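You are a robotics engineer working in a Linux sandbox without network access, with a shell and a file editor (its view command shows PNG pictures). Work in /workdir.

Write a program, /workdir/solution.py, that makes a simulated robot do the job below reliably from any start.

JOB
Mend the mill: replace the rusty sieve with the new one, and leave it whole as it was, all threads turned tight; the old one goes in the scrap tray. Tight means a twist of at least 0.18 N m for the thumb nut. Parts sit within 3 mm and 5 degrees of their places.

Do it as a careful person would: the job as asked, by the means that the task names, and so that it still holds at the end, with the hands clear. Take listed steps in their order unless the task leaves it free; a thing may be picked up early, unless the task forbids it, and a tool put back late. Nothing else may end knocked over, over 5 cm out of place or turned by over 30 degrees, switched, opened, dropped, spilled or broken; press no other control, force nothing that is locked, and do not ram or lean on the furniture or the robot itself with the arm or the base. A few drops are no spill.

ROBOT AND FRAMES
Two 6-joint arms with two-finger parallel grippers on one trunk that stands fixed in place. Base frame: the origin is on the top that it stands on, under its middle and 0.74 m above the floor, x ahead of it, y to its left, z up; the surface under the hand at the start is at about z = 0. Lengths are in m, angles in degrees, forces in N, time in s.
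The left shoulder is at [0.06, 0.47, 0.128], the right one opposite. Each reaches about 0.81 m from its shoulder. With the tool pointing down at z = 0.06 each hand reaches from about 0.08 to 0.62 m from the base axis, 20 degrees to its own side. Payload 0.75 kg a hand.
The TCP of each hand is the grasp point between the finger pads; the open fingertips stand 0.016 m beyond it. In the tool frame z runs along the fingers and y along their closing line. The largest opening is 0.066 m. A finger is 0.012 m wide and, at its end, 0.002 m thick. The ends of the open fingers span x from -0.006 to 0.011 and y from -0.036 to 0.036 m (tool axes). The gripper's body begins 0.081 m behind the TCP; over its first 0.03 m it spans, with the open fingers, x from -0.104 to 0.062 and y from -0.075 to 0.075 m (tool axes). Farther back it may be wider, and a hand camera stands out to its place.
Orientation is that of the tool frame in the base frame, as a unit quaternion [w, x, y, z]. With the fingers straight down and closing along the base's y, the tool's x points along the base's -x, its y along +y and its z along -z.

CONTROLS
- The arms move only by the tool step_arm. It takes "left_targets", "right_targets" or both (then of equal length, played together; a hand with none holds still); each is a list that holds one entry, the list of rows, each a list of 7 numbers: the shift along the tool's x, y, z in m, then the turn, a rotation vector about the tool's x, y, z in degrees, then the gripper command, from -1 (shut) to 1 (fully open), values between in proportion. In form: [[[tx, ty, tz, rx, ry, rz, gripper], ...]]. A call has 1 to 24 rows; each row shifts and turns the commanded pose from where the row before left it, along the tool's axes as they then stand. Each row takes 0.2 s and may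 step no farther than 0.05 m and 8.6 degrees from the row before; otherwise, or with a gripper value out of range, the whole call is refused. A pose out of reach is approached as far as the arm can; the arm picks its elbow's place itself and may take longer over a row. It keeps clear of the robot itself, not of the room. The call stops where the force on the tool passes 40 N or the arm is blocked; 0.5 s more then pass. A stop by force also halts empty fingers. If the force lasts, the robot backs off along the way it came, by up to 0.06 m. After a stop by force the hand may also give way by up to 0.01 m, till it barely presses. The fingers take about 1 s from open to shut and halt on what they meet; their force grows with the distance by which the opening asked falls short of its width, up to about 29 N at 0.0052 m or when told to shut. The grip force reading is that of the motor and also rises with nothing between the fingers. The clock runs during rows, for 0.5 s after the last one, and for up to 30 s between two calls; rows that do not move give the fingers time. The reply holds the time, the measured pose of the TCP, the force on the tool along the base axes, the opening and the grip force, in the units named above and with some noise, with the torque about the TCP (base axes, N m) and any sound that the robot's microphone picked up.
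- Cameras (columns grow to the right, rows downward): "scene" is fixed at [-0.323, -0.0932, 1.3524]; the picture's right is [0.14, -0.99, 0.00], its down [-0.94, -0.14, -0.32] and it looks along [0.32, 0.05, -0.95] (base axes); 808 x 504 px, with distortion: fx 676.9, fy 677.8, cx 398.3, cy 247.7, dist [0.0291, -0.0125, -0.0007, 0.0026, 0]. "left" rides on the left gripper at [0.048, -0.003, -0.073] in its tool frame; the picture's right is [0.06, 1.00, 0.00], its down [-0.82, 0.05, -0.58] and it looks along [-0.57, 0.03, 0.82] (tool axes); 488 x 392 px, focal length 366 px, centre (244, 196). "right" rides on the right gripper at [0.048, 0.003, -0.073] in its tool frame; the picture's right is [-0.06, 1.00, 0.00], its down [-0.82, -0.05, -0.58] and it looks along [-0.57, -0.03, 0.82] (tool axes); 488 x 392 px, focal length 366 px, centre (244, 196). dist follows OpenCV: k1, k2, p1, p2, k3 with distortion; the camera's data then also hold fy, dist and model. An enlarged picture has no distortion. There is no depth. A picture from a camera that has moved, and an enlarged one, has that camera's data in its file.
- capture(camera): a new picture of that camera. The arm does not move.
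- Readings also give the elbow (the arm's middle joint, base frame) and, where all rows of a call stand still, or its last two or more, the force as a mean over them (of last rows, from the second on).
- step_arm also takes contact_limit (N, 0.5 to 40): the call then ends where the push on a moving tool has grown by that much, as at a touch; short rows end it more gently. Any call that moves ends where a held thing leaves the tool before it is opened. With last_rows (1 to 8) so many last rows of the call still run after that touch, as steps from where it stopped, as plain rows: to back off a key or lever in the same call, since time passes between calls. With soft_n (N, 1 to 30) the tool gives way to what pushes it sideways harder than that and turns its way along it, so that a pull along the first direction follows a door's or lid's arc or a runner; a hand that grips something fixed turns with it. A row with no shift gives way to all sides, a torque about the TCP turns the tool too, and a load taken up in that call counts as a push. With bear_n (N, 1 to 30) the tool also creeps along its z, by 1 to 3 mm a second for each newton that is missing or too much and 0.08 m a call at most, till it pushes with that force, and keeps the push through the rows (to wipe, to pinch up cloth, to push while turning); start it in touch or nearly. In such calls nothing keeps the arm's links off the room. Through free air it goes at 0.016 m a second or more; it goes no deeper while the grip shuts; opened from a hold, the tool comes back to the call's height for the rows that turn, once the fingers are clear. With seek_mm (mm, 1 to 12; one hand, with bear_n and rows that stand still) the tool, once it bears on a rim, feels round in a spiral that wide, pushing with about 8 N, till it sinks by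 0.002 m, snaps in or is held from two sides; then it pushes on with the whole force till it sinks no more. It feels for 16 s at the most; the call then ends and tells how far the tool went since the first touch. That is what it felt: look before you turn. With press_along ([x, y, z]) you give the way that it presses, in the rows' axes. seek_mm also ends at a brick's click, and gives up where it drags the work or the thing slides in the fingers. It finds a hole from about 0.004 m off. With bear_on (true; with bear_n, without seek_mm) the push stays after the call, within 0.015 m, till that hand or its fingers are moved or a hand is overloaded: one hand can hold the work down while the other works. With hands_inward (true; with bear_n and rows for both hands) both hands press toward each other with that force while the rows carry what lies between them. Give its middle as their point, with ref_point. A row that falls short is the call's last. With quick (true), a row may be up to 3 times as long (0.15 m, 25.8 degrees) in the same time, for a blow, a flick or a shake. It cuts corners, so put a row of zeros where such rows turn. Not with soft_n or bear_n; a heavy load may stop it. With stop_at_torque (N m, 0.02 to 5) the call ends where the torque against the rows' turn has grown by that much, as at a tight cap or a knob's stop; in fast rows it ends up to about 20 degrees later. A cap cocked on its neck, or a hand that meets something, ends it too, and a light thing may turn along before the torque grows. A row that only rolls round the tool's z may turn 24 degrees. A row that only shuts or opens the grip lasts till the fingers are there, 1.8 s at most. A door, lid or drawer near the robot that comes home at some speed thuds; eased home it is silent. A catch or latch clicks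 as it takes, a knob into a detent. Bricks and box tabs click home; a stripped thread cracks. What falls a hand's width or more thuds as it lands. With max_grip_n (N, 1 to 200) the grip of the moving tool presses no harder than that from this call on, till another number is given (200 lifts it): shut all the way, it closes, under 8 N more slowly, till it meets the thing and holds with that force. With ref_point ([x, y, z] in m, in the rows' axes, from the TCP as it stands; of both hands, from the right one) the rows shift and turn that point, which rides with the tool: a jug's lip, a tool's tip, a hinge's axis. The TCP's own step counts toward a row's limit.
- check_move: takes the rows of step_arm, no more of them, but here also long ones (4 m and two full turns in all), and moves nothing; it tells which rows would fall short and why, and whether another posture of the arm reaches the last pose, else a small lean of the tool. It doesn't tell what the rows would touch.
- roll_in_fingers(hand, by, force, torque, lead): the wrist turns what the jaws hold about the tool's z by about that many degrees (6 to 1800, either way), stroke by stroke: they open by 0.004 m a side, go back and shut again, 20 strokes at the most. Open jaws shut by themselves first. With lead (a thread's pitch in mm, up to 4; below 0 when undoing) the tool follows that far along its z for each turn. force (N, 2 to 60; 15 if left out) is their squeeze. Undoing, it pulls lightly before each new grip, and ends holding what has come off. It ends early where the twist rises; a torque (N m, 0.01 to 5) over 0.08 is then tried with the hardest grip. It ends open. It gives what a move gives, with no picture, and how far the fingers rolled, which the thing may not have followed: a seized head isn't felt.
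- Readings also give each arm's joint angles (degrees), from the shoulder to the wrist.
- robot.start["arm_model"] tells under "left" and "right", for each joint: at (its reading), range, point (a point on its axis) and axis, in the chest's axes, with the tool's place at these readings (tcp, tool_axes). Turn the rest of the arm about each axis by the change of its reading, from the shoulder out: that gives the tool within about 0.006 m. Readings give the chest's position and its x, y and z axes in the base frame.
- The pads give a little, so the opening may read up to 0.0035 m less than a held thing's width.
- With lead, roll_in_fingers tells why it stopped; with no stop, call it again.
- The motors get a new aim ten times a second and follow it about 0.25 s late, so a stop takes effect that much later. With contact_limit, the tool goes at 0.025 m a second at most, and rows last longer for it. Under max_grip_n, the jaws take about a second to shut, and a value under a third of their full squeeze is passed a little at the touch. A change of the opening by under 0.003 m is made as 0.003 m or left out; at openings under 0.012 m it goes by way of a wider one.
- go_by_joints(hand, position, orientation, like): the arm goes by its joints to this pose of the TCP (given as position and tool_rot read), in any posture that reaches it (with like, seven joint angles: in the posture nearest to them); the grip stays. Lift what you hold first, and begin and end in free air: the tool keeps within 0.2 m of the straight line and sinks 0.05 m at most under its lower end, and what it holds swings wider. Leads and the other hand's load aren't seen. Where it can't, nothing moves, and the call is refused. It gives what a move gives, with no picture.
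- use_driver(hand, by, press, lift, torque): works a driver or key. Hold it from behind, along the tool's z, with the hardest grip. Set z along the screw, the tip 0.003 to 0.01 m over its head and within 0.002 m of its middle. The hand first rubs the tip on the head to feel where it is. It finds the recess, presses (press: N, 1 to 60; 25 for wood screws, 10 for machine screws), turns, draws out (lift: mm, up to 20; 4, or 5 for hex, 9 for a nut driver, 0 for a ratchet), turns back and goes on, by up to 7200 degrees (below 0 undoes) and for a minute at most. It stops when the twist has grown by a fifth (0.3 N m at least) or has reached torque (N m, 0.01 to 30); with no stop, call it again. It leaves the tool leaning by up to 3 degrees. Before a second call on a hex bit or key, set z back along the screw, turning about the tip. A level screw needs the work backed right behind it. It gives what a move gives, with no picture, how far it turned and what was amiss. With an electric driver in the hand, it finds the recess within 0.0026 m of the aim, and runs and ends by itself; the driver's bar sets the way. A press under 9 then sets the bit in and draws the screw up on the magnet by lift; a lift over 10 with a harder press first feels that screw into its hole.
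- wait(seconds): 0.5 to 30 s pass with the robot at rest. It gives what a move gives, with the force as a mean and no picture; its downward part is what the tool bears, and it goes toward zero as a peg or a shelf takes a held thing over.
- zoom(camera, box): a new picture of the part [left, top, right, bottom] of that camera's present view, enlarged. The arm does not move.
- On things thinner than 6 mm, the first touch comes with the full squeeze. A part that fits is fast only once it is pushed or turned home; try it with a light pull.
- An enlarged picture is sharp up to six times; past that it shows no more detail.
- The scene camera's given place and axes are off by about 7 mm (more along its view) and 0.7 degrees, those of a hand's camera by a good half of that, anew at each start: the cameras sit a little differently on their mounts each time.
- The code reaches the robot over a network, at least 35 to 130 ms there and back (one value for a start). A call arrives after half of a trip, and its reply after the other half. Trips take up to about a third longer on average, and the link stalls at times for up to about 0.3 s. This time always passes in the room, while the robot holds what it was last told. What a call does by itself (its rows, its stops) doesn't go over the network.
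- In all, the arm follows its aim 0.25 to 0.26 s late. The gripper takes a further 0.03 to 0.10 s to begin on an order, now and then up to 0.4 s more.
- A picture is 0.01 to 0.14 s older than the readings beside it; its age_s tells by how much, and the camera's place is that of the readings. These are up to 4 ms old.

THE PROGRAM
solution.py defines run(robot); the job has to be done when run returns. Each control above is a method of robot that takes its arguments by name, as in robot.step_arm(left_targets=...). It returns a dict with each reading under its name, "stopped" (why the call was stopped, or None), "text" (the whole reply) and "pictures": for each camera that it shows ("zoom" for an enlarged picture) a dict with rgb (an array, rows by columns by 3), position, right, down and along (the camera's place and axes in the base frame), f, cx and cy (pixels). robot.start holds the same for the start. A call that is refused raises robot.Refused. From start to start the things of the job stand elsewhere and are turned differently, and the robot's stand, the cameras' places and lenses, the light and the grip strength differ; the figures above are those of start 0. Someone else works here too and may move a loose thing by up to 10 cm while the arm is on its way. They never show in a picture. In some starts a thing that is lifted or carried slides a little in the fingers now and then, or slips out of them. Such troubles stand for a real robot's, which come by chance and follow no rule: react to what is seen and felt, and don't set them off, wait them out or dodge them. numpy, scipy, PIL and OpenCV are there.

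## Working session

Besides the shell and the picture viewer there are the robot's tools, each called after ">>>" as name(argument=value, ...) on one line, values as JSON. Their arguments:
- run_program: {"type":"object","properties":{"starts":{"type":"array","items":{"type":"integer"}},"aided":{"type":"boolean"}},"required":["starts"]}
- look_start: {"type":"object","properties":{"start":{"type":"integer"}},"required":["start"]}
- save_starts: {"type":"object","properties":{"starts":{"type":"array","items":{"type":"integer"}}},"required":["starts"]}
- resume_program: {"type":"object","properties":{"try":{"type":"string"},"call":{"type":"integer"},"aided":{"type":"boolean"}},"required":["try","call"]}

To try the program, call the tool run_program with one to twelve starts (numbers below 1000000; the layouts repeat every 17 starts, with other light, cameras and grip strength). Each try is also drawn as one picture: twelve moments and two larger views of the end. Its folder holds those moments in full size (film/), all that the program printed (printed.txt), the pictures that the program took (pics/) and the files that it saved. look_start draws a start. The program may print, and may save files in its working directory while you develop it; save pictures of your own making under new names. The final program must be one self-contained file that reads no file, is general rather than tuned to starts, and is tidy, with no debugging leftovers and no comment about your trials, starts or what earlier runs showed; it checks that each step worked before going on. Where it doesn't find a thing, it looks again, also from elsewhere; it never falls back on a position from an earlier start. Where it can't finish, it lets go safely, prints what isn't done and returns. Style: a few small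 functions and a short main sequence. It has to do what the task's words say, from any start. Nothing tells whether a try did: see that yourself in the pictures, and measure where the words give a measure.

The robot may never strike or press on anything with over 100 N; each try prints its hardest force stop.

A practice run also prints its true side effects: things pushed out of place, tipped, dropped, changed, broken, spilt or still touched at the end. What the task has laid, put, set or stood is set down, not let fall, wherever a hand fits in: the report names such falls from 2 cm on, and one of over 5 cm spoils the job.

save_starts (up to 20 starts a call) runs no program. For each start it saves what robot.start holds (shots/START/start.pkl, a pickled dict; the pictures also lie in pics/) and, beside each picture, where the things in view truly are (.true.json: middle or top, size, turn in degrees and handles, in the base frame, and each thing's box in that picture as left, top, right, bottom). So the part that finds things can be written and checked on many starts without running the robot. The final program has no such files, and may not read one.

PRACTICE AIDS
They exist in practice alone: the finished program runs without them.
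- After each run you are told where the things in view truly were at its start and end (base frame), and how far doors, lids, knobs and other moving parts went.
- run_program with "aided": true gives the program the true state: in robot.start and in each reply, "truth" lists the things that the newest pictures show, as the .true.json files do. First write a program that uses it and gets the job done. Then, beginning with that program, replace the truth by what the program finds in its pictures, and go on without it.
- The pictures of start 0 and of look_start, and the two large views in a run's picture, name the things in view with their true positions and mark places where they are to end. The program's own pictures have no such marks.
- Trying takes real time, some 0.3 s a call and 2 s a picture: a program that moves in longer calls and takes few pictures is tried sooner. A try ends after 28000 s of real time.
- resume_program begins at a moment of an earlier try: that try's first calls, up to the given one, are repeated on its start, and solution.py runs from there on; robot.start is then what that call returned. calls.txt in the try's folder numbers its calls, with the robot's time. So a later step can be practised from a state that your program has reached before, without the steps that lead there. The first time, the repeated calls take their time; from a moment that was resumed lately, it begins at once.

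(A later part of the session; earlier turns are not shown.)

View /workdir/dev/sheet0.png

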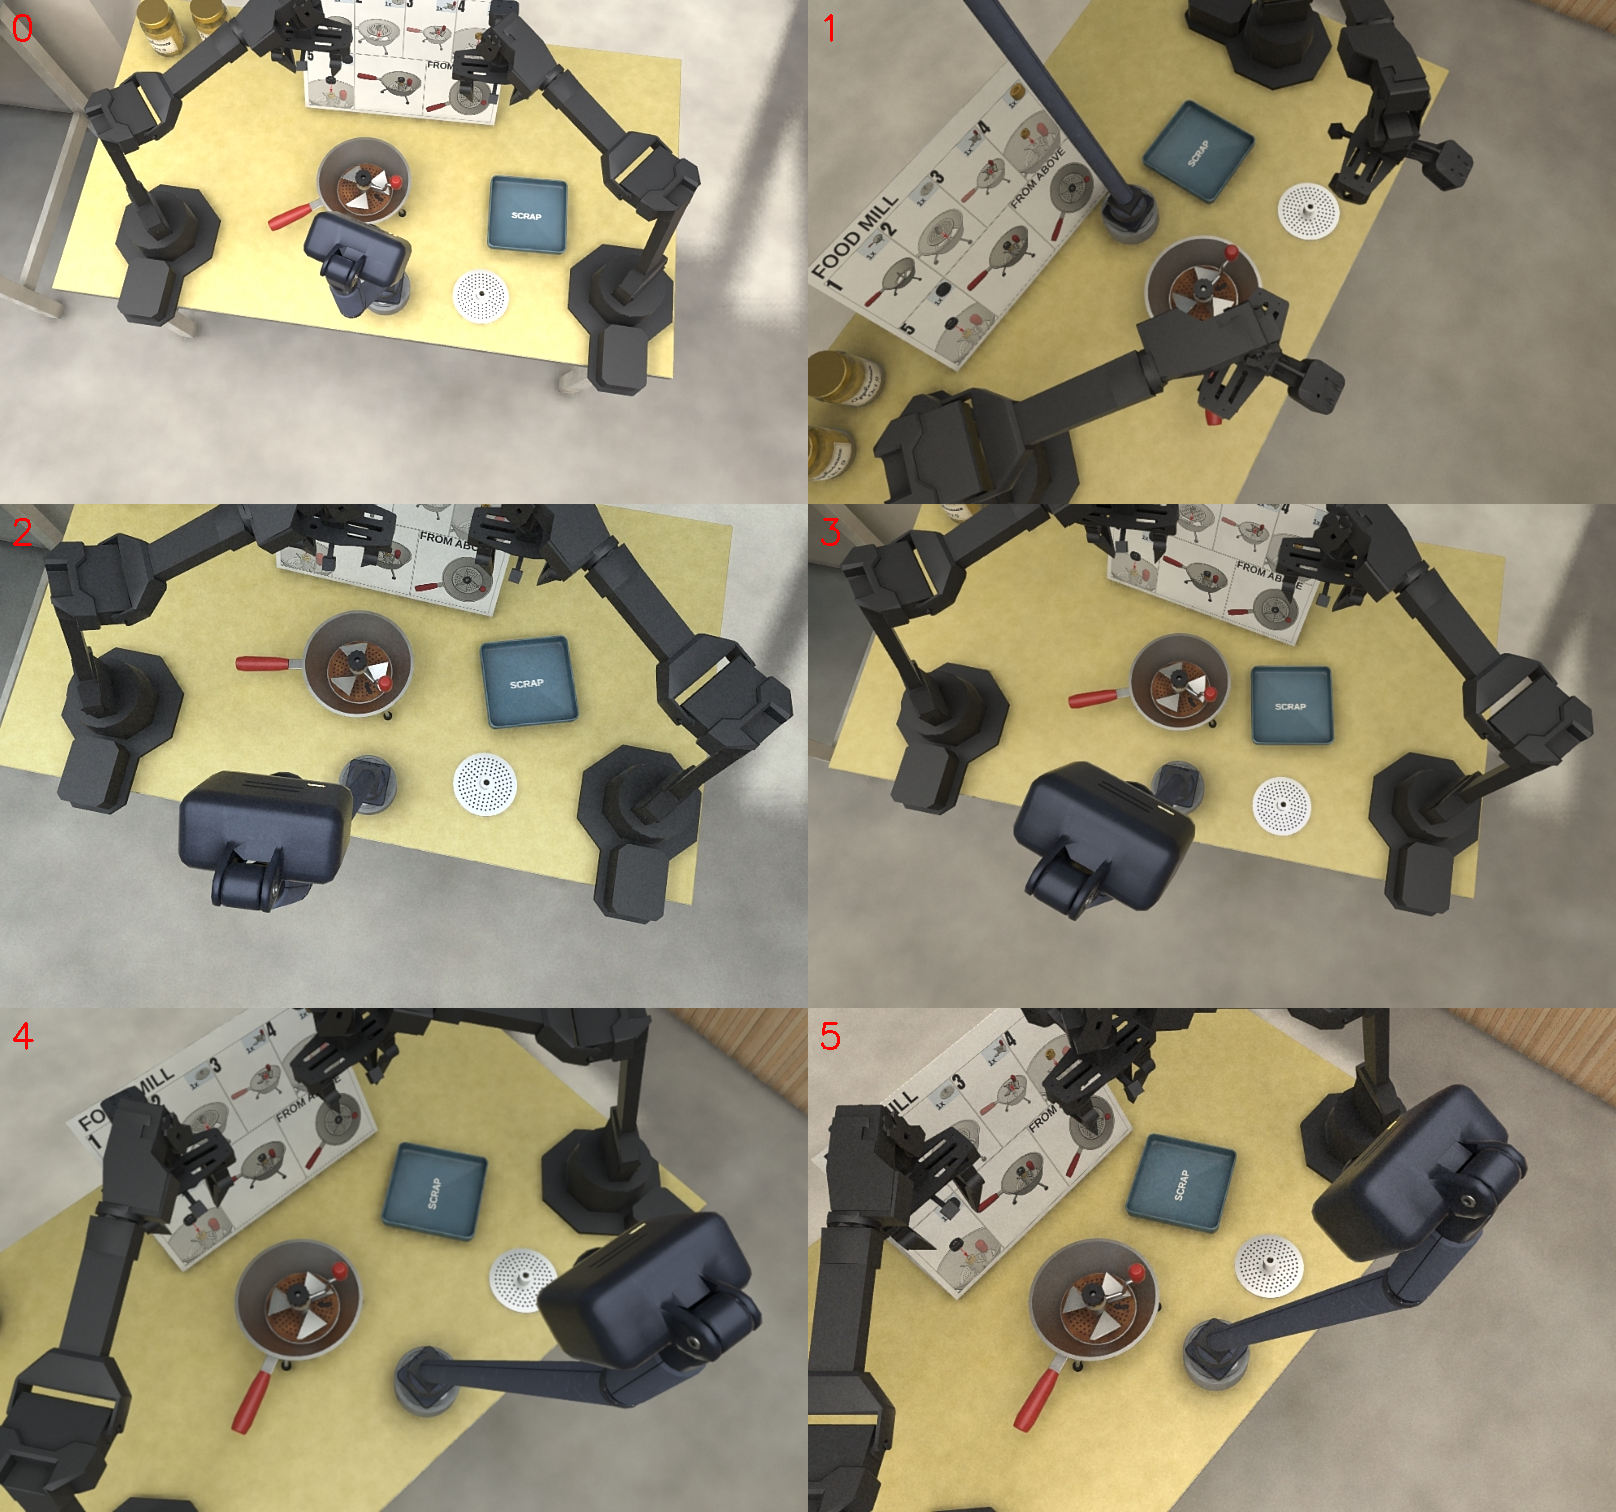

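View /workdir/dev/sheet1.png

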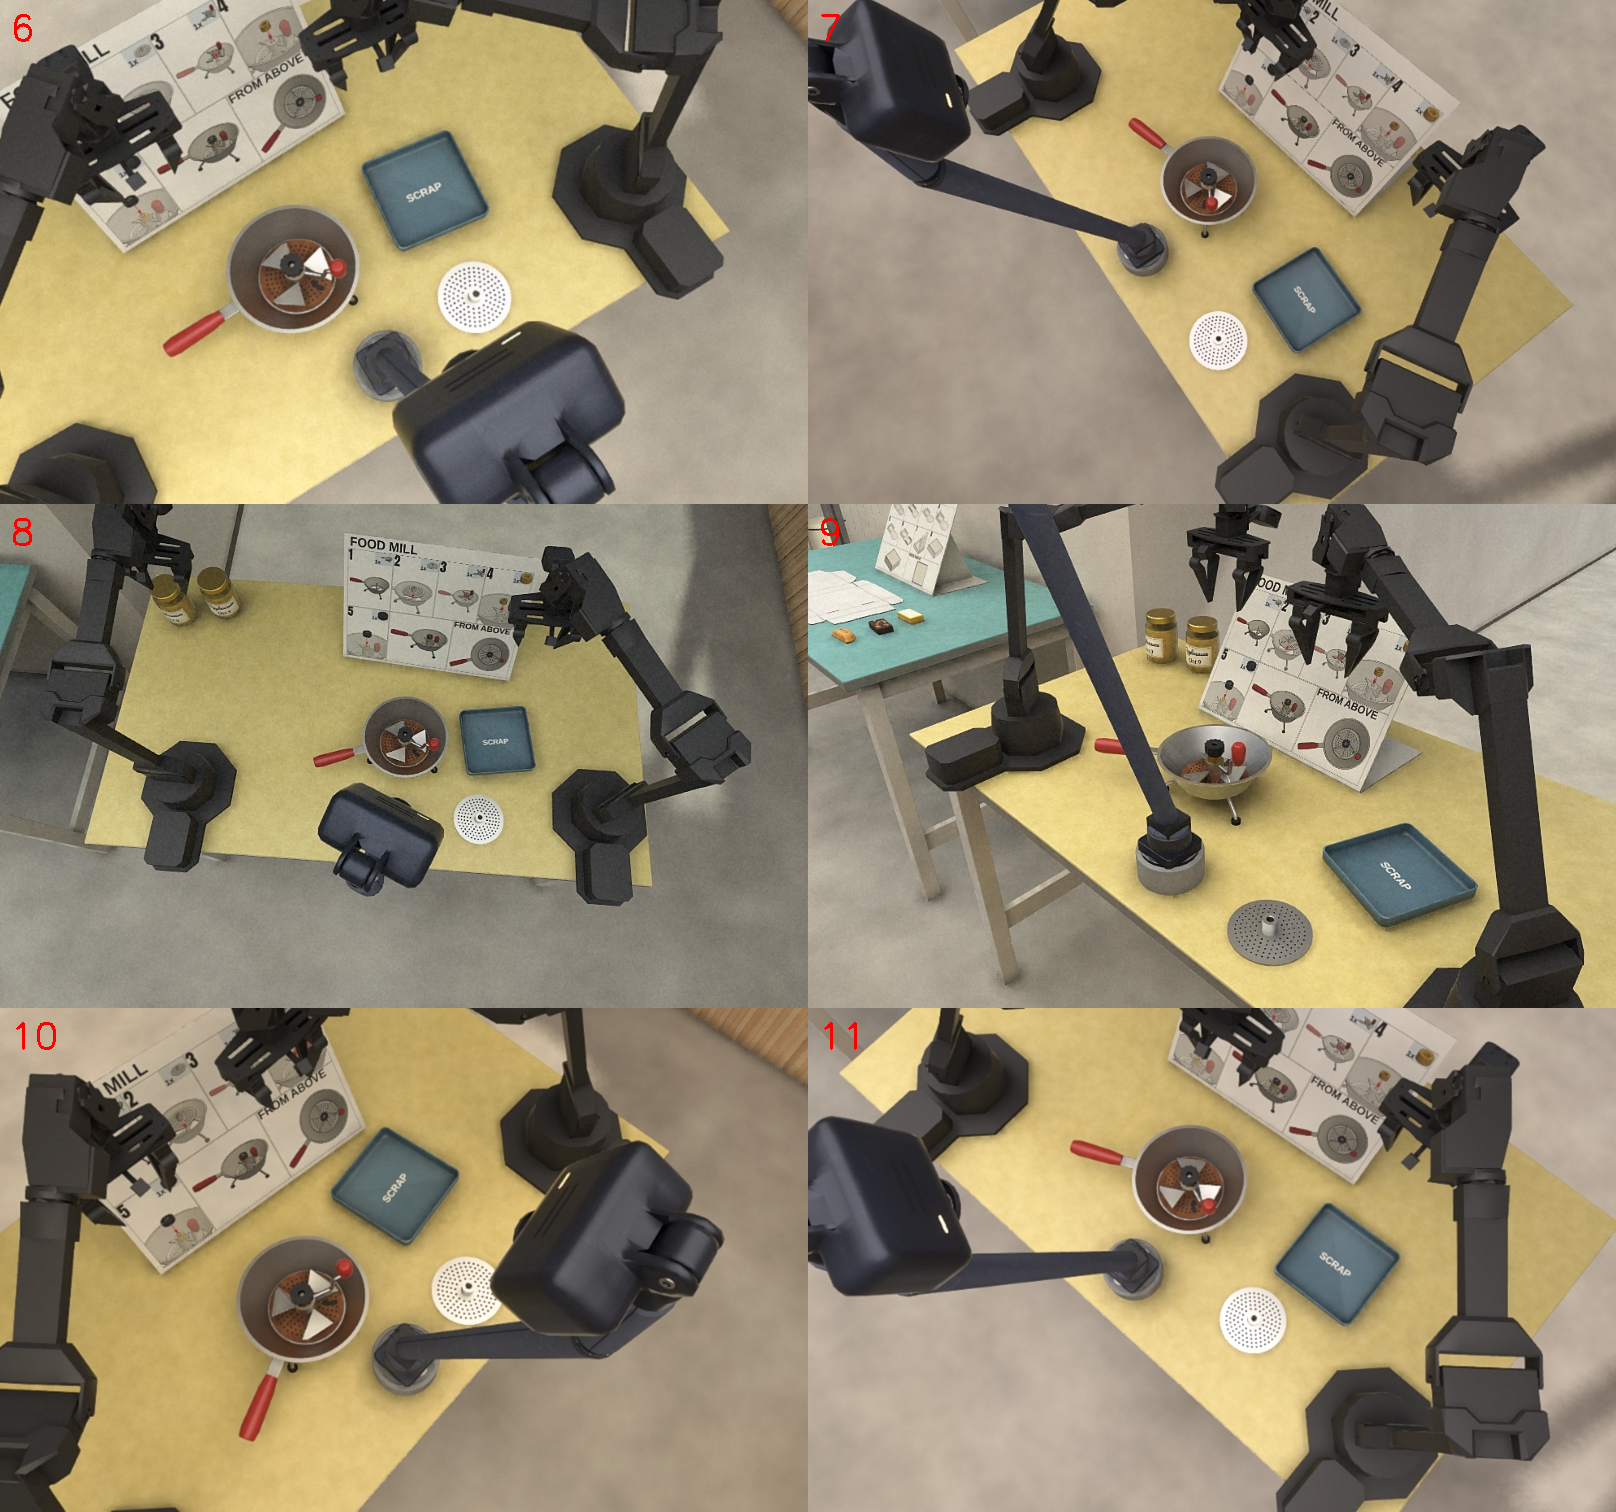

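View /workdir/dev/sheet2.png

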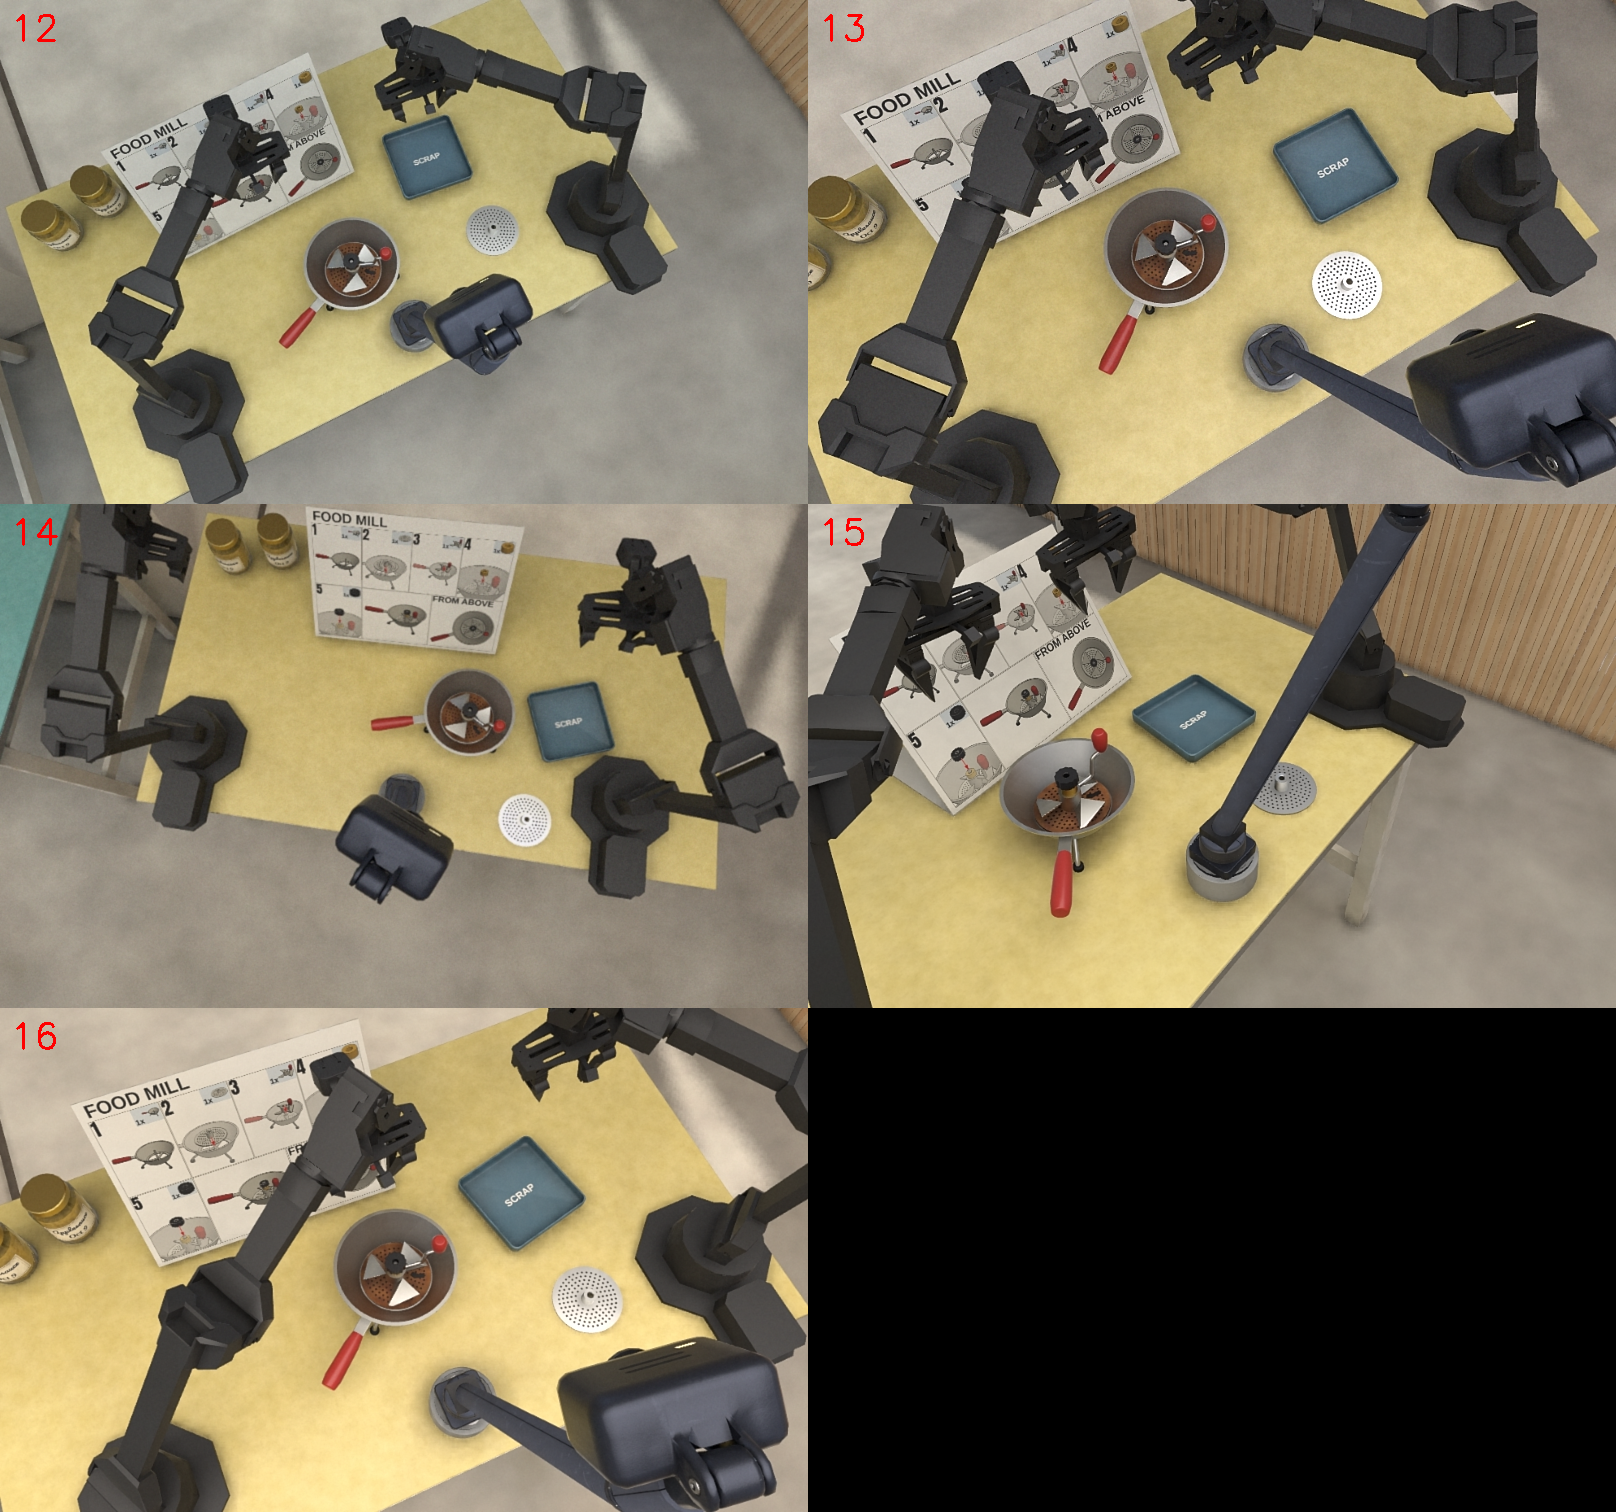

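```bash
cd /workdir; cat > solution.py <<'E'
import numpy as np, cv2, time, os
def proj(p,P):
    d=np.array(P)-p['position']; z=d@p['along']
    return p['cx']+p['f']*(d@p['right'])/z, p['cy']+p['f']*(d@p['down'])/z
def run(robot):
    s=robot.start
    print(os.getcwd(), [a for a in dir(robot) if not a.startswith('_')])
    print(s['truth'])
    T=s['truth']
    T={t['name']:t for t in (T['things'] if isinstance(T,dict) else T)}
    p=s['pictures']['scene']
    for n,h in (('thumb nut',42),('new sieve',42)):
        u,v=proj(p,T[n]['centre'])
        r=robot.zoom(camera='scene',box=[int(u-h*1.6),int(v-h),int(u+h*1.6),int(v+h)])
        print(r['text'], {k:(v if k!='rgb' else v.shape) for k,v in r['pictures']['zoom'].items()})
    r=robot.zoom(camera='scene',box=[295,0,535,160])
    print(r['text'], {k:(v if k!='rgb' else v.shape) for k,v in r['pictures']['zoom'].items()})
    r=robot.step_arm(right_targets=[[[0,0,-0.02,0,0,0,1]]])
    print(r['text'], r.keys(), r['pictures'].keys())
    r=robot.step_arm(right_targets=[[[0,0,0,0,0,0,-1]]])
    print(r['text'], r.keys(), r['pictures'].keys())
    r=robot.capture(camera='right')
    print(r['text'], r.keys(), r['pictures'].keys())
    r=robot.zoom(camera='right',box=[144,120,344,280])
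    print(r['text'], {k:(v if k!='rgb' else v.shape) for k,v in r['pictures']['zoom'].items()})
E
```

```text
(no output)
```

>>> run_program(starts=[9,14], aided=true)

```text
start 9: the program ran to its end; ended at 3 s after 7 calls; force stops 0; side effects: none; picture: runs/003_start9/film.png
truly, at the start (base frame, m): food mill bowl middle [0.18, 0.14, 0.046], turned -83.0 degrees; new sieve middle [0.012, -0.18, 0.012], turned -96.0 degrees; paddle crank middle [0.182, 0.078, 0.088], turned -103.0 degrees; brass collar middle [0.187, 0.091, 0.076], turned -83.0 degrees; thumb nut middle [0.187, 0.091, 0.091], turned -83.0 degrees; rusty sieve middle [0.187, 0.091, 0.048], turned -83.0 degrees; scrap top [0.219, -0.243, 0.004], turned -113.0 degrees; food mill leaflet middle [0.468, 0.115, 0.133], turned -93.0 degrees; scrap tray middle [0.219, -0.243, 0.011], turned -113.0 degrees; canning jar middle [0.54, 0.47, 0.059], turned -76.0 degrees
truly, at the end (base frame, m): food mill bowl middle [0.18, 0.14, 0.046], turned -83.0 degrees; new sieve middle [0.012, -0.18, 0.012], turned -96.0 degrees; paddle crank middle [0.182, 0.078, 0.088], turned -103.0 degrees; brass collar middle [0.187, 0.091, 0.076], turned -83.0 degrees; thumb nut middle [0.187, 0.091, 0.091], turned -83.0 degrees; rusty sieve middle [0.187, 0.091, 0.048], turned -83.0 degrees; scrap top [0.219, -0.243, 0.004], turned -113.0 degrees; food mill leaflet middle [0.468, 0.115, 0.133], turned -93.0 degrees; scrap tray middle [0.219, -0.243, 0.011], turned -113.0 degrees; canning jar middle [0.54, 0.47, 0.059], turned -76.0 degrees
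ngles: [61.6, 30.3, 0.0, 34.0, 0.1, 115.6, 61.4]
right_elbow: [0.156, -0.292, 0.3572]
right joints allow a turn about the tool's z of: [110.0, -230.0]
chest position: [0.0001, -0.0001, 0.1281]
chest axes: [[1.0, 0.0, 0.0], [0.0, 1.0, 0.0], [0.0, 0.0, 1.0]] dict_keys(['stopped', 'text', 'time_s', 'left_position', 'left_tool_rot', 'left_contact_force', 'left_ft_torque', 'left_gripper_width', 'left_grasp_force', 'left_joint angles', 'left_elbow', 'right_position', 'right_tool_rot', 'right_contact_force', 'right_ft_torque', 'right_gripper_width', 'right_grasp_force', 'right_joint angles', 'right_elbow', "right joints allow a turn about the tool's z of", 'chest position', 'chest axes', 'truth', 'pictures']) dict_keys([])
time_s: 2.6
left_position: [0.3059, 0.1796, 0.3022]
left_tool_rot: [-0.004, 0.0, 1.0, 0.004]
left_contact_force: [0.5, 0.1, 0.3]
left_mean force: [0.31, -0.04, -0.38]
left_ft_torque: [-0.2, -0.09, -0.03]
left_gripper_width: 0.0659
left_grasp_force: 0.1
left_joint angles: [49.8, 6.8, 0.0, 67.1, 0.0, 106.8, 49.8]
left_elbow: [0.1212, 0.3979, 0.4189]
right_position: [0.2851, -0.052, 0.2865]
right_tool_rot: [-0.002, -0.002, 1.0, -0.002]
right_contact_force: [4.9, 9.1, 10.5]
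right_mean force: [-1.39, -2.52, -0.19]
right_ft_torque: [-0.31, 0.07, -0.03]
right_gripper_width: 0.0
right_grasp_force: 23.3
right_joint angles: [61.7, 31.3, 0.0, 32.4, 0.1, 116.6, 61.5]
right_elbow: [0.158, -0.2882, 0.3531]
right joints allow a turn about the tool's z of: [110.0, -230.0]
chest position: [0.0001, -0.0001, 0.1281]
chest axes: [[1.0, 0.0, 0.0], [0.0, 1.0, 0.0], [0.0, 0.0, 1.0]] dict_keys(['stopped', 'text', 'time_s', 'left_position', 'left_tool_rot', 'left_contact_force', 'left_mean force', 'left_ft_torque', 'left_gripper_width', 'left_grasp_force', 'left_joint angles', 'left_elbow', 'right_position', 'right_tool_rot', 'right_contact_force', 'right_mean force', 'right_ft_torque', 'right_gripper_width', 'right_grasp_force', 'right_joint angles', 'right_elbow', "right joints allow a turn about the tool's z of", 'chest position', 'chest axes', 'truth', 'pictures']) dict_keys([])
taken dict_keys(['stopped', 'text', 'taken', 'truth', 'pictures']) dict_keys(['right'])
2.44 times; it has an f, cx and cy of its own {'position': array([ 0.238 , -0.0493,  0.3597]), 'right': array([ 0.0568,  0.9983, -0.0036]), 'down': array([ 0.8184, -0.0445,  0.5729]), 'along': array([ 0.5718, -0.0354, -0.8197]), 'f': 894.3, 'cx': 244.0, 'cy': 186.2, 'age_s': 0.099, 'rgb': (392, 488, 3)}

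start 14: the program ran to its end; ended at 3 s after 7 calls; force stops 0; side effects: none; picture: runs/003_start14/film.png
truly, at the start (base frame, m): food mill bowl middle [0.201, -0.067, 0.046], turned -99.0 degrees; new sieve middle [-0.006, -0.271, 0.012], turned -88.0 degrees; paddle crank middle [0.187, -0.127, 0.088], turned -119.0 degrees; thumb nut middle [0.195, -0.116, 0.091], turned -99.0 degrees; rusty sieve middle [0.195, -0.116, 0.048], turned -99.0 degrees; scrap top [0.225, -0.345, 0.004], turned -70.0 degrees; scrap tray middle [0.225, -0.345, 0.011], turned -70.0 degrees; canning jar middle [0.51, 0.48, 0.059], turned -101.0 degrees; canning jar middle [0.54, 0.37, 0.059], turned -76.0 degrees
truly, at the end (base frame, m): food mill bowl middle [0.201, -0.067, 0.046], turned -99.0 degrees; new sieve middle [-0.006, -0.271, 0.012], turned -88.0 degrees; paddle crank middle [0.187, -0.127, 0.088], turned -119.0 degrees; thumb nut middle [0.195, -0.116, 0.091], turned -99.0 degrees; rusty sieve middle [0.195, -0.116, 0.048], turned -99.0 degrees; scrap top [0.225, -0.345, 0.004], turned -70.0 degrees; canning jar middle [0.51, 0.48, 0.059], turned -101.0 degrees; scrap tray middle [0.225, -0.345, 0.011], turned -70.0 degrees; canning jar middle [0.54, 0.37, 0.059], turned -76.0 degrees
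: [36.0, -12.3, 0.0, 81.8, 0.0, 110.8, 36.3]
right_elbow: [0.0559, -0.4731, 0.434]
right joints allow a turn about the tool's z of: [130.0, -210.0]
chest position: [0.0001, -0.0001, 0.128]
chest axes: [[1.0, 0.0, 0.0], [0.0, 1.0, 0.0], [0.0, 0.0, 1.0]] dict_keys(['stopped', 'text', 'time_s', 'left_position', 'left_tool_rot', 'left_contact_force', 'left_ft_torque', 'left_gripper_width', 'left_grasp_force', 'left_joint angles', 'left_elbow', 'right_position', 'right_tool_rot', 'right_contact_force', 'right_ft_torque', 'right_gripper_width', 'right_grasp_force', 'right_joint angles', 'right_elbow', "right joints allow a turn about the tool's z of", 'chest position', 'chest axes', 'truth', 'pictures']) dict_keys([])
time_s: 2.8
left_position: [0.3001, 0.4698, 0.318]
left_tool_rot: [-0.003, -0.002, 1.0, 0.0]
left_contact_force: [-2.0, -0.8, -4.1]
left_mean force: [-2.44, 0.36, -3.08]
left_ft_torque: [-0.04, -0.25, -0.04]
left_gripper_width: 0.066
left_grasp_force: 0.1
left_joint angles: [0.1, -19.8, 0.0, 92.9, 0.0, 107.4, 0.2]
left_elbow: [0.0151, 0.4701, 0.4309]
right_position: [0.2823, -0.3084, 0.3396]
right_tool_rot: [-0.004, 0.002, 1.0, -0.002]
right_contact_force: [-4.9, -3.0, -6.9]
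right_mean force: [-6.7, -3.83, -9.28]
right_ft_torque: [0.06, -0.18, -0.06]
right_gripper_width: 0.0
right_grasp_force: 25.2
right_joint angles: [36.0, -12.0, 0.0, 81.5, 0.1, 111.1, 36.3]
right_elbow: [0.0559, -0.4731, 0.434]
right joints allow a turn about the tool's z of: [130.0, -210.0]
chest position: [0.0001, -0.0001, 0.128]
chest axes: [[1.0, 0.0, 0.0], [0.0, 1.0, 0.0], [0.0, 0.0, 1.0]] dict_keys(['stopped', 'text', 'time_s', 'left_position', 'left_tool_rot', 'left_contact_force', 'left_mean force', 'left_ft_torque', 'left_gripper_width', 'left_grasp_force', 'left_joint angles', 'left_elbow', 'right_position', 'right_tool_rot', 'right_contact_force', 'right_mean force', 'right_ft_torque', 'right_gripper_width', 'right_grasp_force', 'right_joint angles', 'right_elbow', "right joints allow a turn about the tool's z of", 'chest position', 'chest axes', 'truth', 'pictures']) dict_keys([])
taken dict_keys(['stopped', 'text', 'taken', 'truth', 'pictures']) dict_keys(['right'])
2.44 times; it has an f, cx and cy of its own {'position': array([ 0.2346, -0.3049,  0.4131]), 'right': array([ 0.0671,  0.9977, -0.0043]), 'down': array([ 0.8193, -0.0527,  0.5709]), 'along': array([ 0.5694, -0.0419, -0.8209]), 'f': 894.3, 'cx': 244.0, 'cy': 186.2, 'age_s': 0.045, 'rgb': (392, 488, 3)}
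```

```bash
cd /workdir; ls -R runs/003_start9 | head -50; head -c 3500 runs/003_start9/printed.txt; cat runs/003_start9/calls.txt
```

```text
runs/003_start9:
calls.txt
film
film.png
pics
printed.txt
solution.py

runs/003_start9/film:
00_0s.png
01_0s.png
02_0s.png
03_0s.png
04_0s.png
05_0s.png
06_3s.png
07_3s.png
08_3s.png
09_3s.png
10_3s.png
11_3s.png

runs/003_start9/pics:
000_left.json
000_left.png
000_right.json
000_right.png
000_scene.json
000_scene.png
001_zoom.json
001_zoom.png
002_zoom.json
002_zoom.png
003_zoom.json
003_zoom.png
006_right.json
006_right.png
007_zoom.json
007_zoom.png
/workdir/runs/003_start9 ['Refused', 'start']
[{'name': 'food mill bowl', 'centre': [0.18, 0.14, 0.046], 'size': [0.289, 0.194, 0.091], 'yaw': -83.0, 'tilt': 0, 'foot_top_z': [0.0, 0.091]}, {'name': 'new sieve', 'centre': [0.012, -0.18, 0.012], 'size': [0.113, 0.113, 0.024], 'yaw': -96.0, 'tilt': 0, 'foot_top_z': [0.0, 0.024]}, {'name': 'paddle crank', 'centre': [0.182, 0.078, 0.088], 'size': [0.134, 0.095, 0.096], 'yaw': -103.0, 'tilt': 0, 'foot_top_z': [0.04, 0.136]}, {'name': 'brass collar', 'centre': [0.187, 0.091, 0.076], 'size': [0.024, 0.024, 0.012], 'yaw': -83.0, 'tilt': 0, 'foot_top_z': [0.07, 0.082]}, {'name': 'thumb nut', 'centre': [0.187, 0.091, 0.091], 'size': [0.032, 0.032, 0.019], 'yaw': -83.0, 'tilt': 0, 'foot_top_z': [0.082, 0.101]}, {'name': 'rusty sieve', 'centre': [0.187, 0.091, 0.048], 'size': [0.113, 0.113, 0.024], 'yaw': -83.0, 'tilt': 0, 'foot_top_z': [0.036, 0.06]}, {'name': 'scrap', 'top': [0.219, -0.243, 0.004], 'size': [0.154, 0.154], 'yaw': -113.0}, {'name': 'food mill leaflet', 'centre': [0.468, 0.115, 0.133], 'size': [0.42, 0.193, 0.265], 'yaw': -93.0, 'tilt': 0, 'foot_top_z': [0.0, 0.265]}, {'name': 'scrap tray', 'centre': [0.219, -0.243, 0.011], 'size':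 [0.16, 0.16, 0.022], 'yaw': -113.0, 'tilt': 0, 'foot_top_z': [0.0, 0.022]}, {'name': 'canning jar', 'centre': [0.54, 0.47, 0.059], 'size': [0.078, 0.074, 0.118], 'yaw': -76.0, 'tilt': 0, 'foot_top_z': [0.0, 0.118]}]
6.03 times; it has an f, cx and cy of its own {'position': array([-0.4815, -0.5631,  0.6661]), 'right': array([ 0.6945, -0.7195,  0.    ]), 'down': array([-0.3813, -0.368 , -0.8481]), 'along': array([ 0.6102,  0.589 , -0.5299]), 'f': 3984.9, 'cx': 430.3, 'cy': 287.4, 'age_s': 0.105, 'rgb': (507, 808, 3)}
6.00 times; it has an f, cx and cy of its own {'position': array([-0.4815, -0.5631,  0.6661]), 'right': array([ 0.6945, -0.7195,  0.    ]), 'down': array([-0.3813, -0.368 , -0.8481]), 'along': array([ 0.6102,  0.589 , -0.5299]), 'f': 3963.3, 'cx': 104.5, 'cy': -765.2, 'age_s': 0.105, 'rgb': (507, 808, 3)}
3.19 times; it has an f, cx and cy of its own {'position': array([-0.4815, -0.5631,  0.6661]), 'right': array([ 0.6945, -0.7195,  0.    ]), 'down': array([-0.3813, -0.368 , -0.8481]), 'along': array([ 0.6102,  0.589 , -0.5299]), 'f': 2104.8, 'cx': 351.5, 'cy': 784.7, 'age_s': 0.106, 'rgb': (507, 808, 3)}
time_s: 1.1
left_position: [0.306, 0.1795, 0.3022]
left_tool_rot: [-0.004, 0.0, 1.0, 0.004]
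left_contact_force: [0.6, 0.7, -0.6]
left_ft_torque: [-0.2, -0.06, -0.02]
left_gripper_width: 0.0659
left_grasp_force: 0.1
left_joint angles: [49.8, 6.8, 0.0, 67.1, 0.0, 106.8, 49.7]
left_elbow: [0.1212, 0.3979, 0.4189]
right_position: [0.2847, -0.0534, 0.2874]
right_tool_rot: [0.0, -0.002, 1.0, 0.001]
right_contact_force: [-12.4, -22.7, -14.3]
right_ft_torque: [0.16, -0.14, -0.05]
right_gripper_width: 0.0659
right_grasp_force: 0.0
right_joint angles: [61.6, 30.3, 0.0, 34.0, 0.1, 115.6, 61.4]
right_elbow: [0.156, -0.292, 0.3572]
right joints allow a turn about the tool's z of: [110.0, -230.0]
chest position: [0.0001, -0.0001, 0.1281]
chest axes: [[1.0, 0.0, 0.0], [0.0, 1.0, 0.0], [0.0, 0.0, 1.0]] dict_keys(['stopped', 'text', 'time_s', 'left_position', 'left_tool_rot', 'left_contact_force', 'left_ft_torque', 'left_gripper_width', 'left_grasp_force', 'left_joint angles', 'left_elbow', 'right_position', 'right_tool_rot', 'right_contact_force', 'right_ft_torque', 'right_gripper_width', 'right_grasp_force', 'right_joint angles', 'right_elbow', "right joint1 0.1 s zoom
2 0.2 s zoom
3 0.3 s zoom
4 1.1 s step_arm
5 2.6 s step_arm
6 2.7 s capture
7 2.8 s zoom
```

```bash
cd /workdir; cat > dev/mont.py <<'E'
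import sys, cv2, numpy as np, os
# usage: mont.py out cols width files...
out,cols,w=sys.argv[1],int(sys.argv[2]),int(sys.argv[3])
ims=[]
for f in sys.argv[4:]:
    im=cv2.imread(f); h=int(round(im.shape[0]*w/im.shape[1]))
    im=cv2.resize(im,(w,h),interpolation=cv2.INTER_AREA if w<im.shape[1] else cv2.INTER_CUBIC)
    t=f.replace('runs/','').replace('pics/','').replace('.png','').replace('start','s')
    cv2.putText(im,t[-34:],(3,12),0,0.4,(0,0,255),1); ims.append(im)
H=max(i.shape[0] for i in ims)
ims=[cv2.copyMakeBorder(i,0,H-i.shape[0],0,0,cv2.BORDER_CONSTANT) for i in ims]
while len(ims)%cols: ims.append(np.zeros_like(ims[0]))
cv2.imwrite(out,np.vstack([np.hstack(ims[i:i+cols]) for i in range(0,len(ims),cols)]))
E
python3 dev/mont.py dev/m.png 2 760 runs/003_start9/pics/00[12]_zoom.png runs/003_start14/pics/00[13]_zoom.png runs/003_start9/pics/00[67]_*.png
```

```text
(no output)
```

View /workdir/dev/m.png

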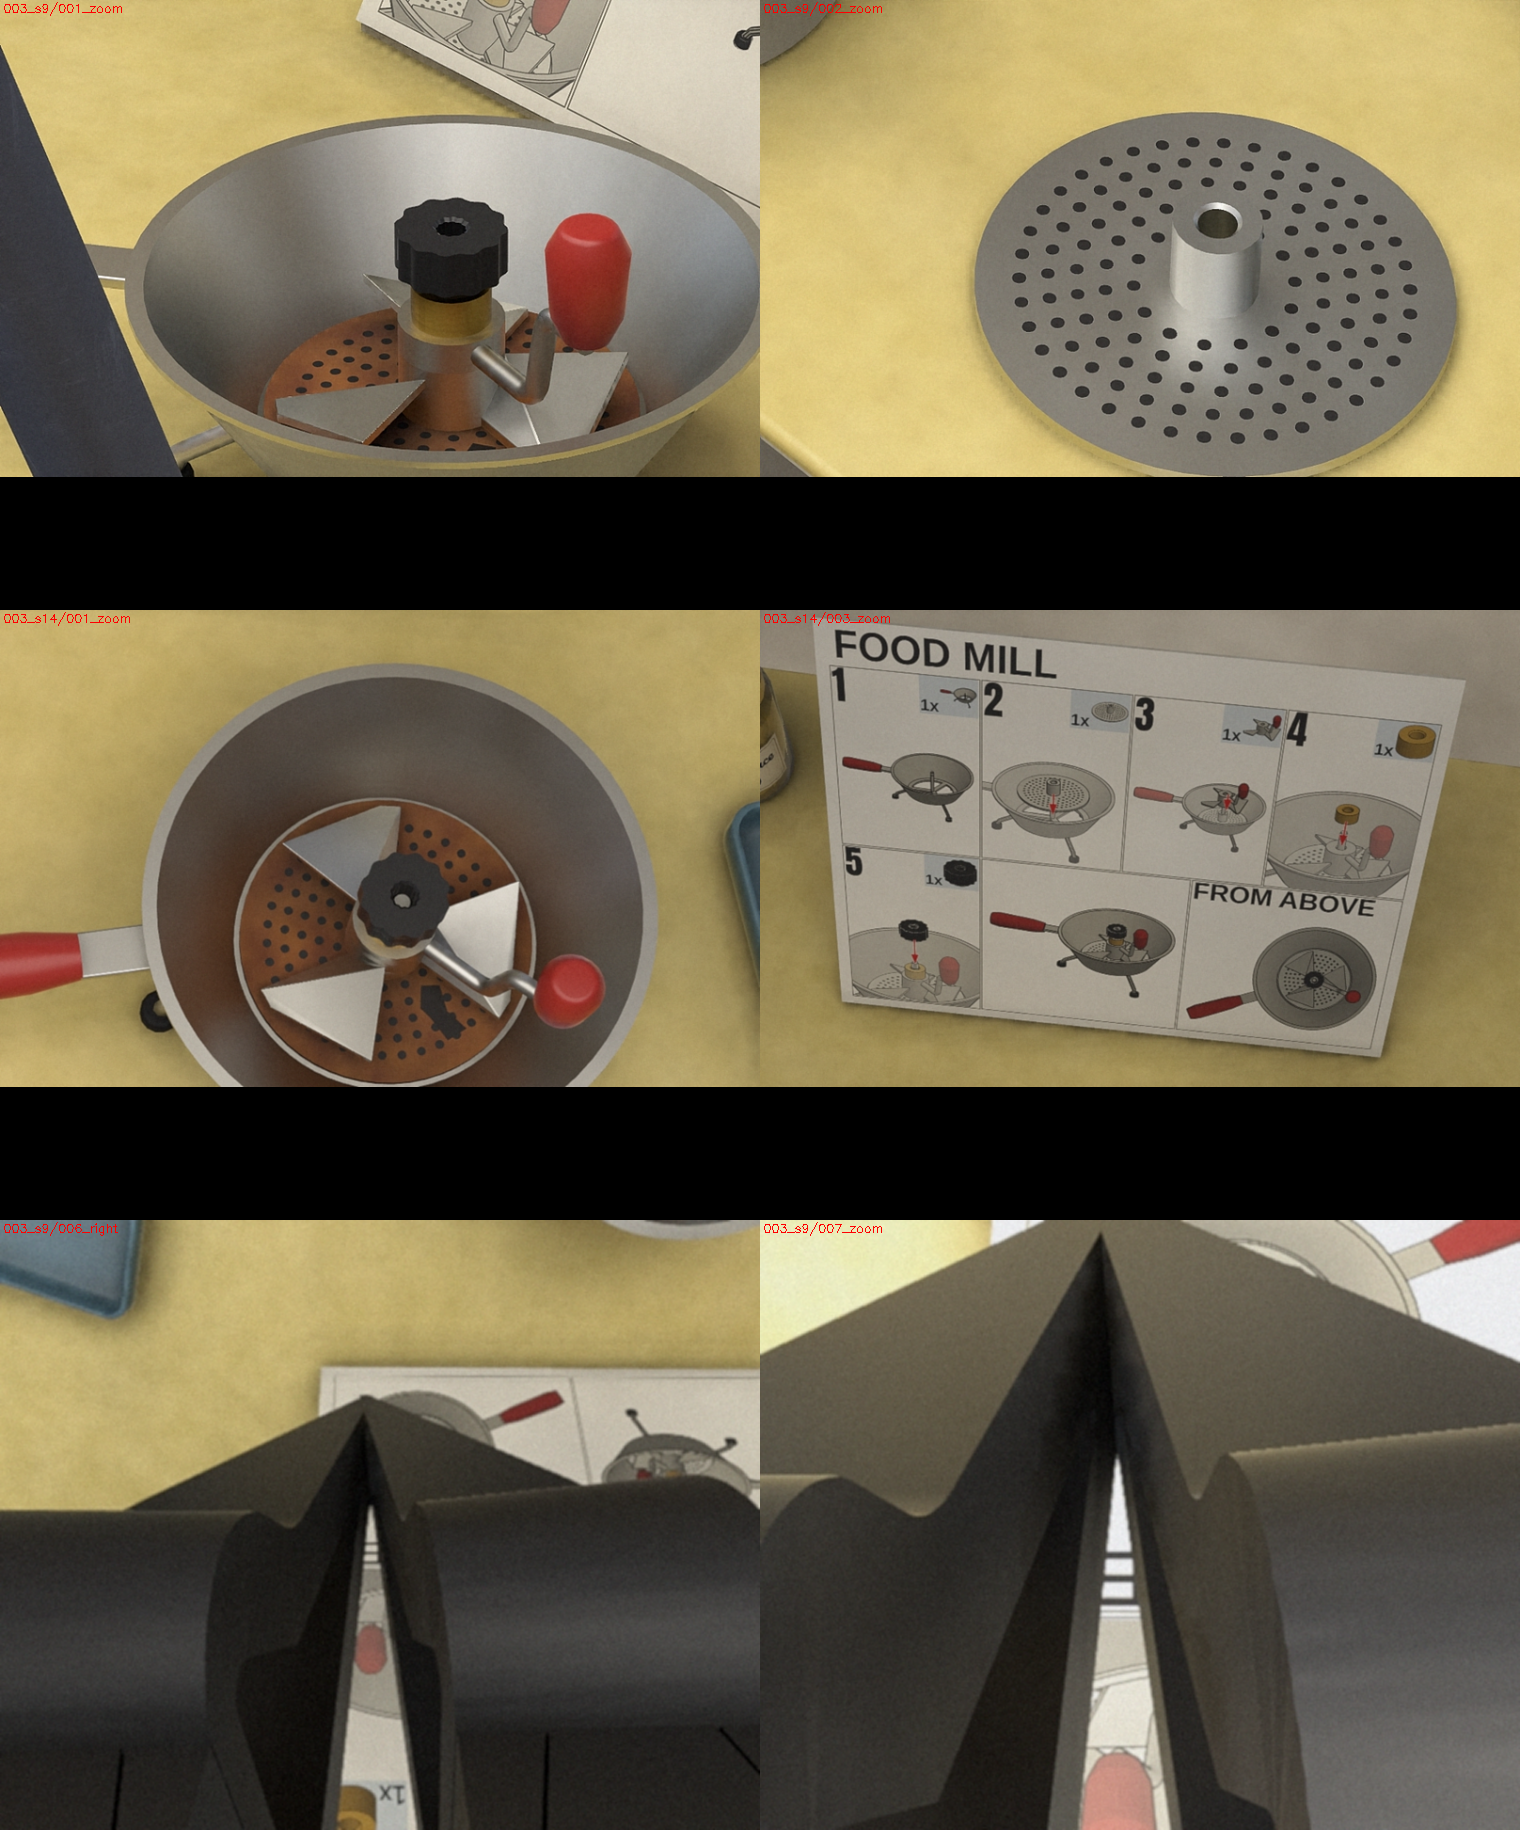

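```bash
cd /workdir; cat > dev/lib0.py <<'E'
import numpy as np, cv2, pickle
from scipy.spatial.transform import Rotation as Rot
np.set_printoptions(precision=4,suppress=True,linewidth=200)
def quat(q): return Rot.from_quat([q[1],q[2],q[3],q[0]]).as_matrix()
def att(head,lean=0): return Rot.from_euler('ZY',[head,-lean],degrees=True).as_matrix()@np.diag([-1.,1,-1])
def rv(R): return Rot.from_matrix(R).as_rotvec(degrees=True)
def rm(v): return Rot.from_rotvec(v,degrees=True).as_matrix()
def proj(p,P):
    d=np.array(P)-p['position']; z=d@p['along']
    return p['cx']+p['f']*(d@p['right'])/z, p['cy']+p['f']*(d@p['down'])/z
def truth(r): return {t['name']:t for t in r['truth']}
LOG=[]
class Arm:
    def __init__(s,robot,h):
        s.robot=robot; s.h=h; s.read(robot.start); s.cp=s.p.copy(); s.cR=s.R.copy(); s.g=1
    def read(s,r):
        h=s.h; s.r=r; s.p=np.array(r[h+'_position']); s.R=quat(r[h+'_tool_rot']); s.F=np.array(r[h+'_contact_force']); s.T=np.array(r[h+'_ft_torque']); s.w=r[h+'_gripper_width']; s.q=np.array(r[h+'_joint angles'])
    def rows(s,p,R,step=0.03,turn=8):
        v=rv(s.cR.T@R); n=int(max(1,np.ceil(np.linalg.norm(p-s.cp)/step),np.ceil(np.linalg.norm(v)/turn)))
        out=[]; C=s.cR.copy()
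        for i in range(n):
            out.append([*map(float,C.T@(p-s.cp)/n),*map(float,v/n),float(s.g)]); C=C@rm(v/n)
        return out
    def go(s,p=None,R=None,g=None,step=0.03,turn=8,hold=0,tag='',**kw):
        p=s.cp if p is None else np.array(p,float); R=s.cR if R is None else R
        if g is not None: s.g=g
        rows=s.rows(p,R,step,turn)+[[0,0,0,0,0,0,float(s.g)]]*hold
        for i in range(0,len(rows),24):
            r=s.robot.step_arm(**{s.h+'_targets':[rows[i:i+24]]},**kw); s.read(r)
            if r['stopped']: break
        s.cp=p.copy(); s.cR=R.copy(); s.show(tag)
        if r['stopped']: s.cp=s.p.copy(); s.cR=s.R.copy()
        return r
    def show(s,tag=''):
        r=s.r
        extra=[l for l in r['text'].split('\n') if not l.startswith(('left','right','chest','time_s'))]
        print(f"{r['time_s']:.1f} {s.h} {tag} p",s.p,'err',np.round((s.p-s.cp)*1e3,1),np.round(rv(s.R@s.cR.T),2),'F',s.F,'T',s.T,'w',s.w,r[s.h+'_grasp_force'],r['stopped'] or '',extra or '')
    def snap(s,tag=''):
        r=s.robot.capture(camera=s.h); LOG.append(dict(tag=tag,h=s.h,p=s.p,R=s.R,q=s.q,w=s.w,F=s.F,pic=r['pictures'][s.h],truth=r.get('truth'))); return r
def szoom(robot,P,half=42,tag=''):
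    u,v=proj(SC[0],P)
    u=np.clip(u,half*1.6,807-half*1.6); v=np.clip(v,half,503-half)
    r=robot.zoom(camera='scene',box=[int(u-half*1.6),int(v-half),int(u+half*1.6),int(v+half)])
    LOG.append(dict(tag=tag,h='scene',pic=r['pictures']['zoom'],truth=r.get('truth'))); return r
SC=[None]
def dump(): pickle.dump(LOG,open('log.pkl','wb'))
E
cat dev/lib0.py - > solution.py <<'E'
def run(robot):
    s=robot.start; T=truth(s); SC[0]=s['pictures']['scene']
    a=Arm(robot,'right')
    c=np.array(T['new sieve']['centre']); c[2]=0
    szoom(robot,c,tag='sieve')
    a.go([0.25,-0.25,0.25],att(0),tag='via')
    P=c+[-0.03,0,0.10]
    a.go(P,att(0),tag='over'); a.snap('over')
    for i in range(3): a.go(tag='zero')
    for d in ([1,0,0],[-1,0,0],[0,1,0],[0,-1,0],[0,0,1],[0,0,-1]):
        a.go(P+0.02*np.array(d),tag='out'); a.go(P,tag='back'+str(d)); a.snap('back'+str(d))
    for ax in range(3):
        for i in range(6): a.go(a.cp+0.001*np.eye(3)[ax],tag='+1mm')
        for i in range(6): a.go(a.cp-0.001*np.eye(3)[ax],tag='-1mm')
    for head,lean in ((30,0),(-30,0),(-60,0),(0,12),(0,-12),(0,-25)):
        R=att(head,lean); 
        a.go(c-R@np.array([-0.03,0,0.10]),R,tag='rot'); a.snap(f'h{head} l{lean}')
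    for z in (0.16,0.06,0.04):
        a.go(c+[-0.3*z,0,z],att(0),tag='z'); a.snap(f'z{z}')
    dump()
E
```

```text
(no output)
```

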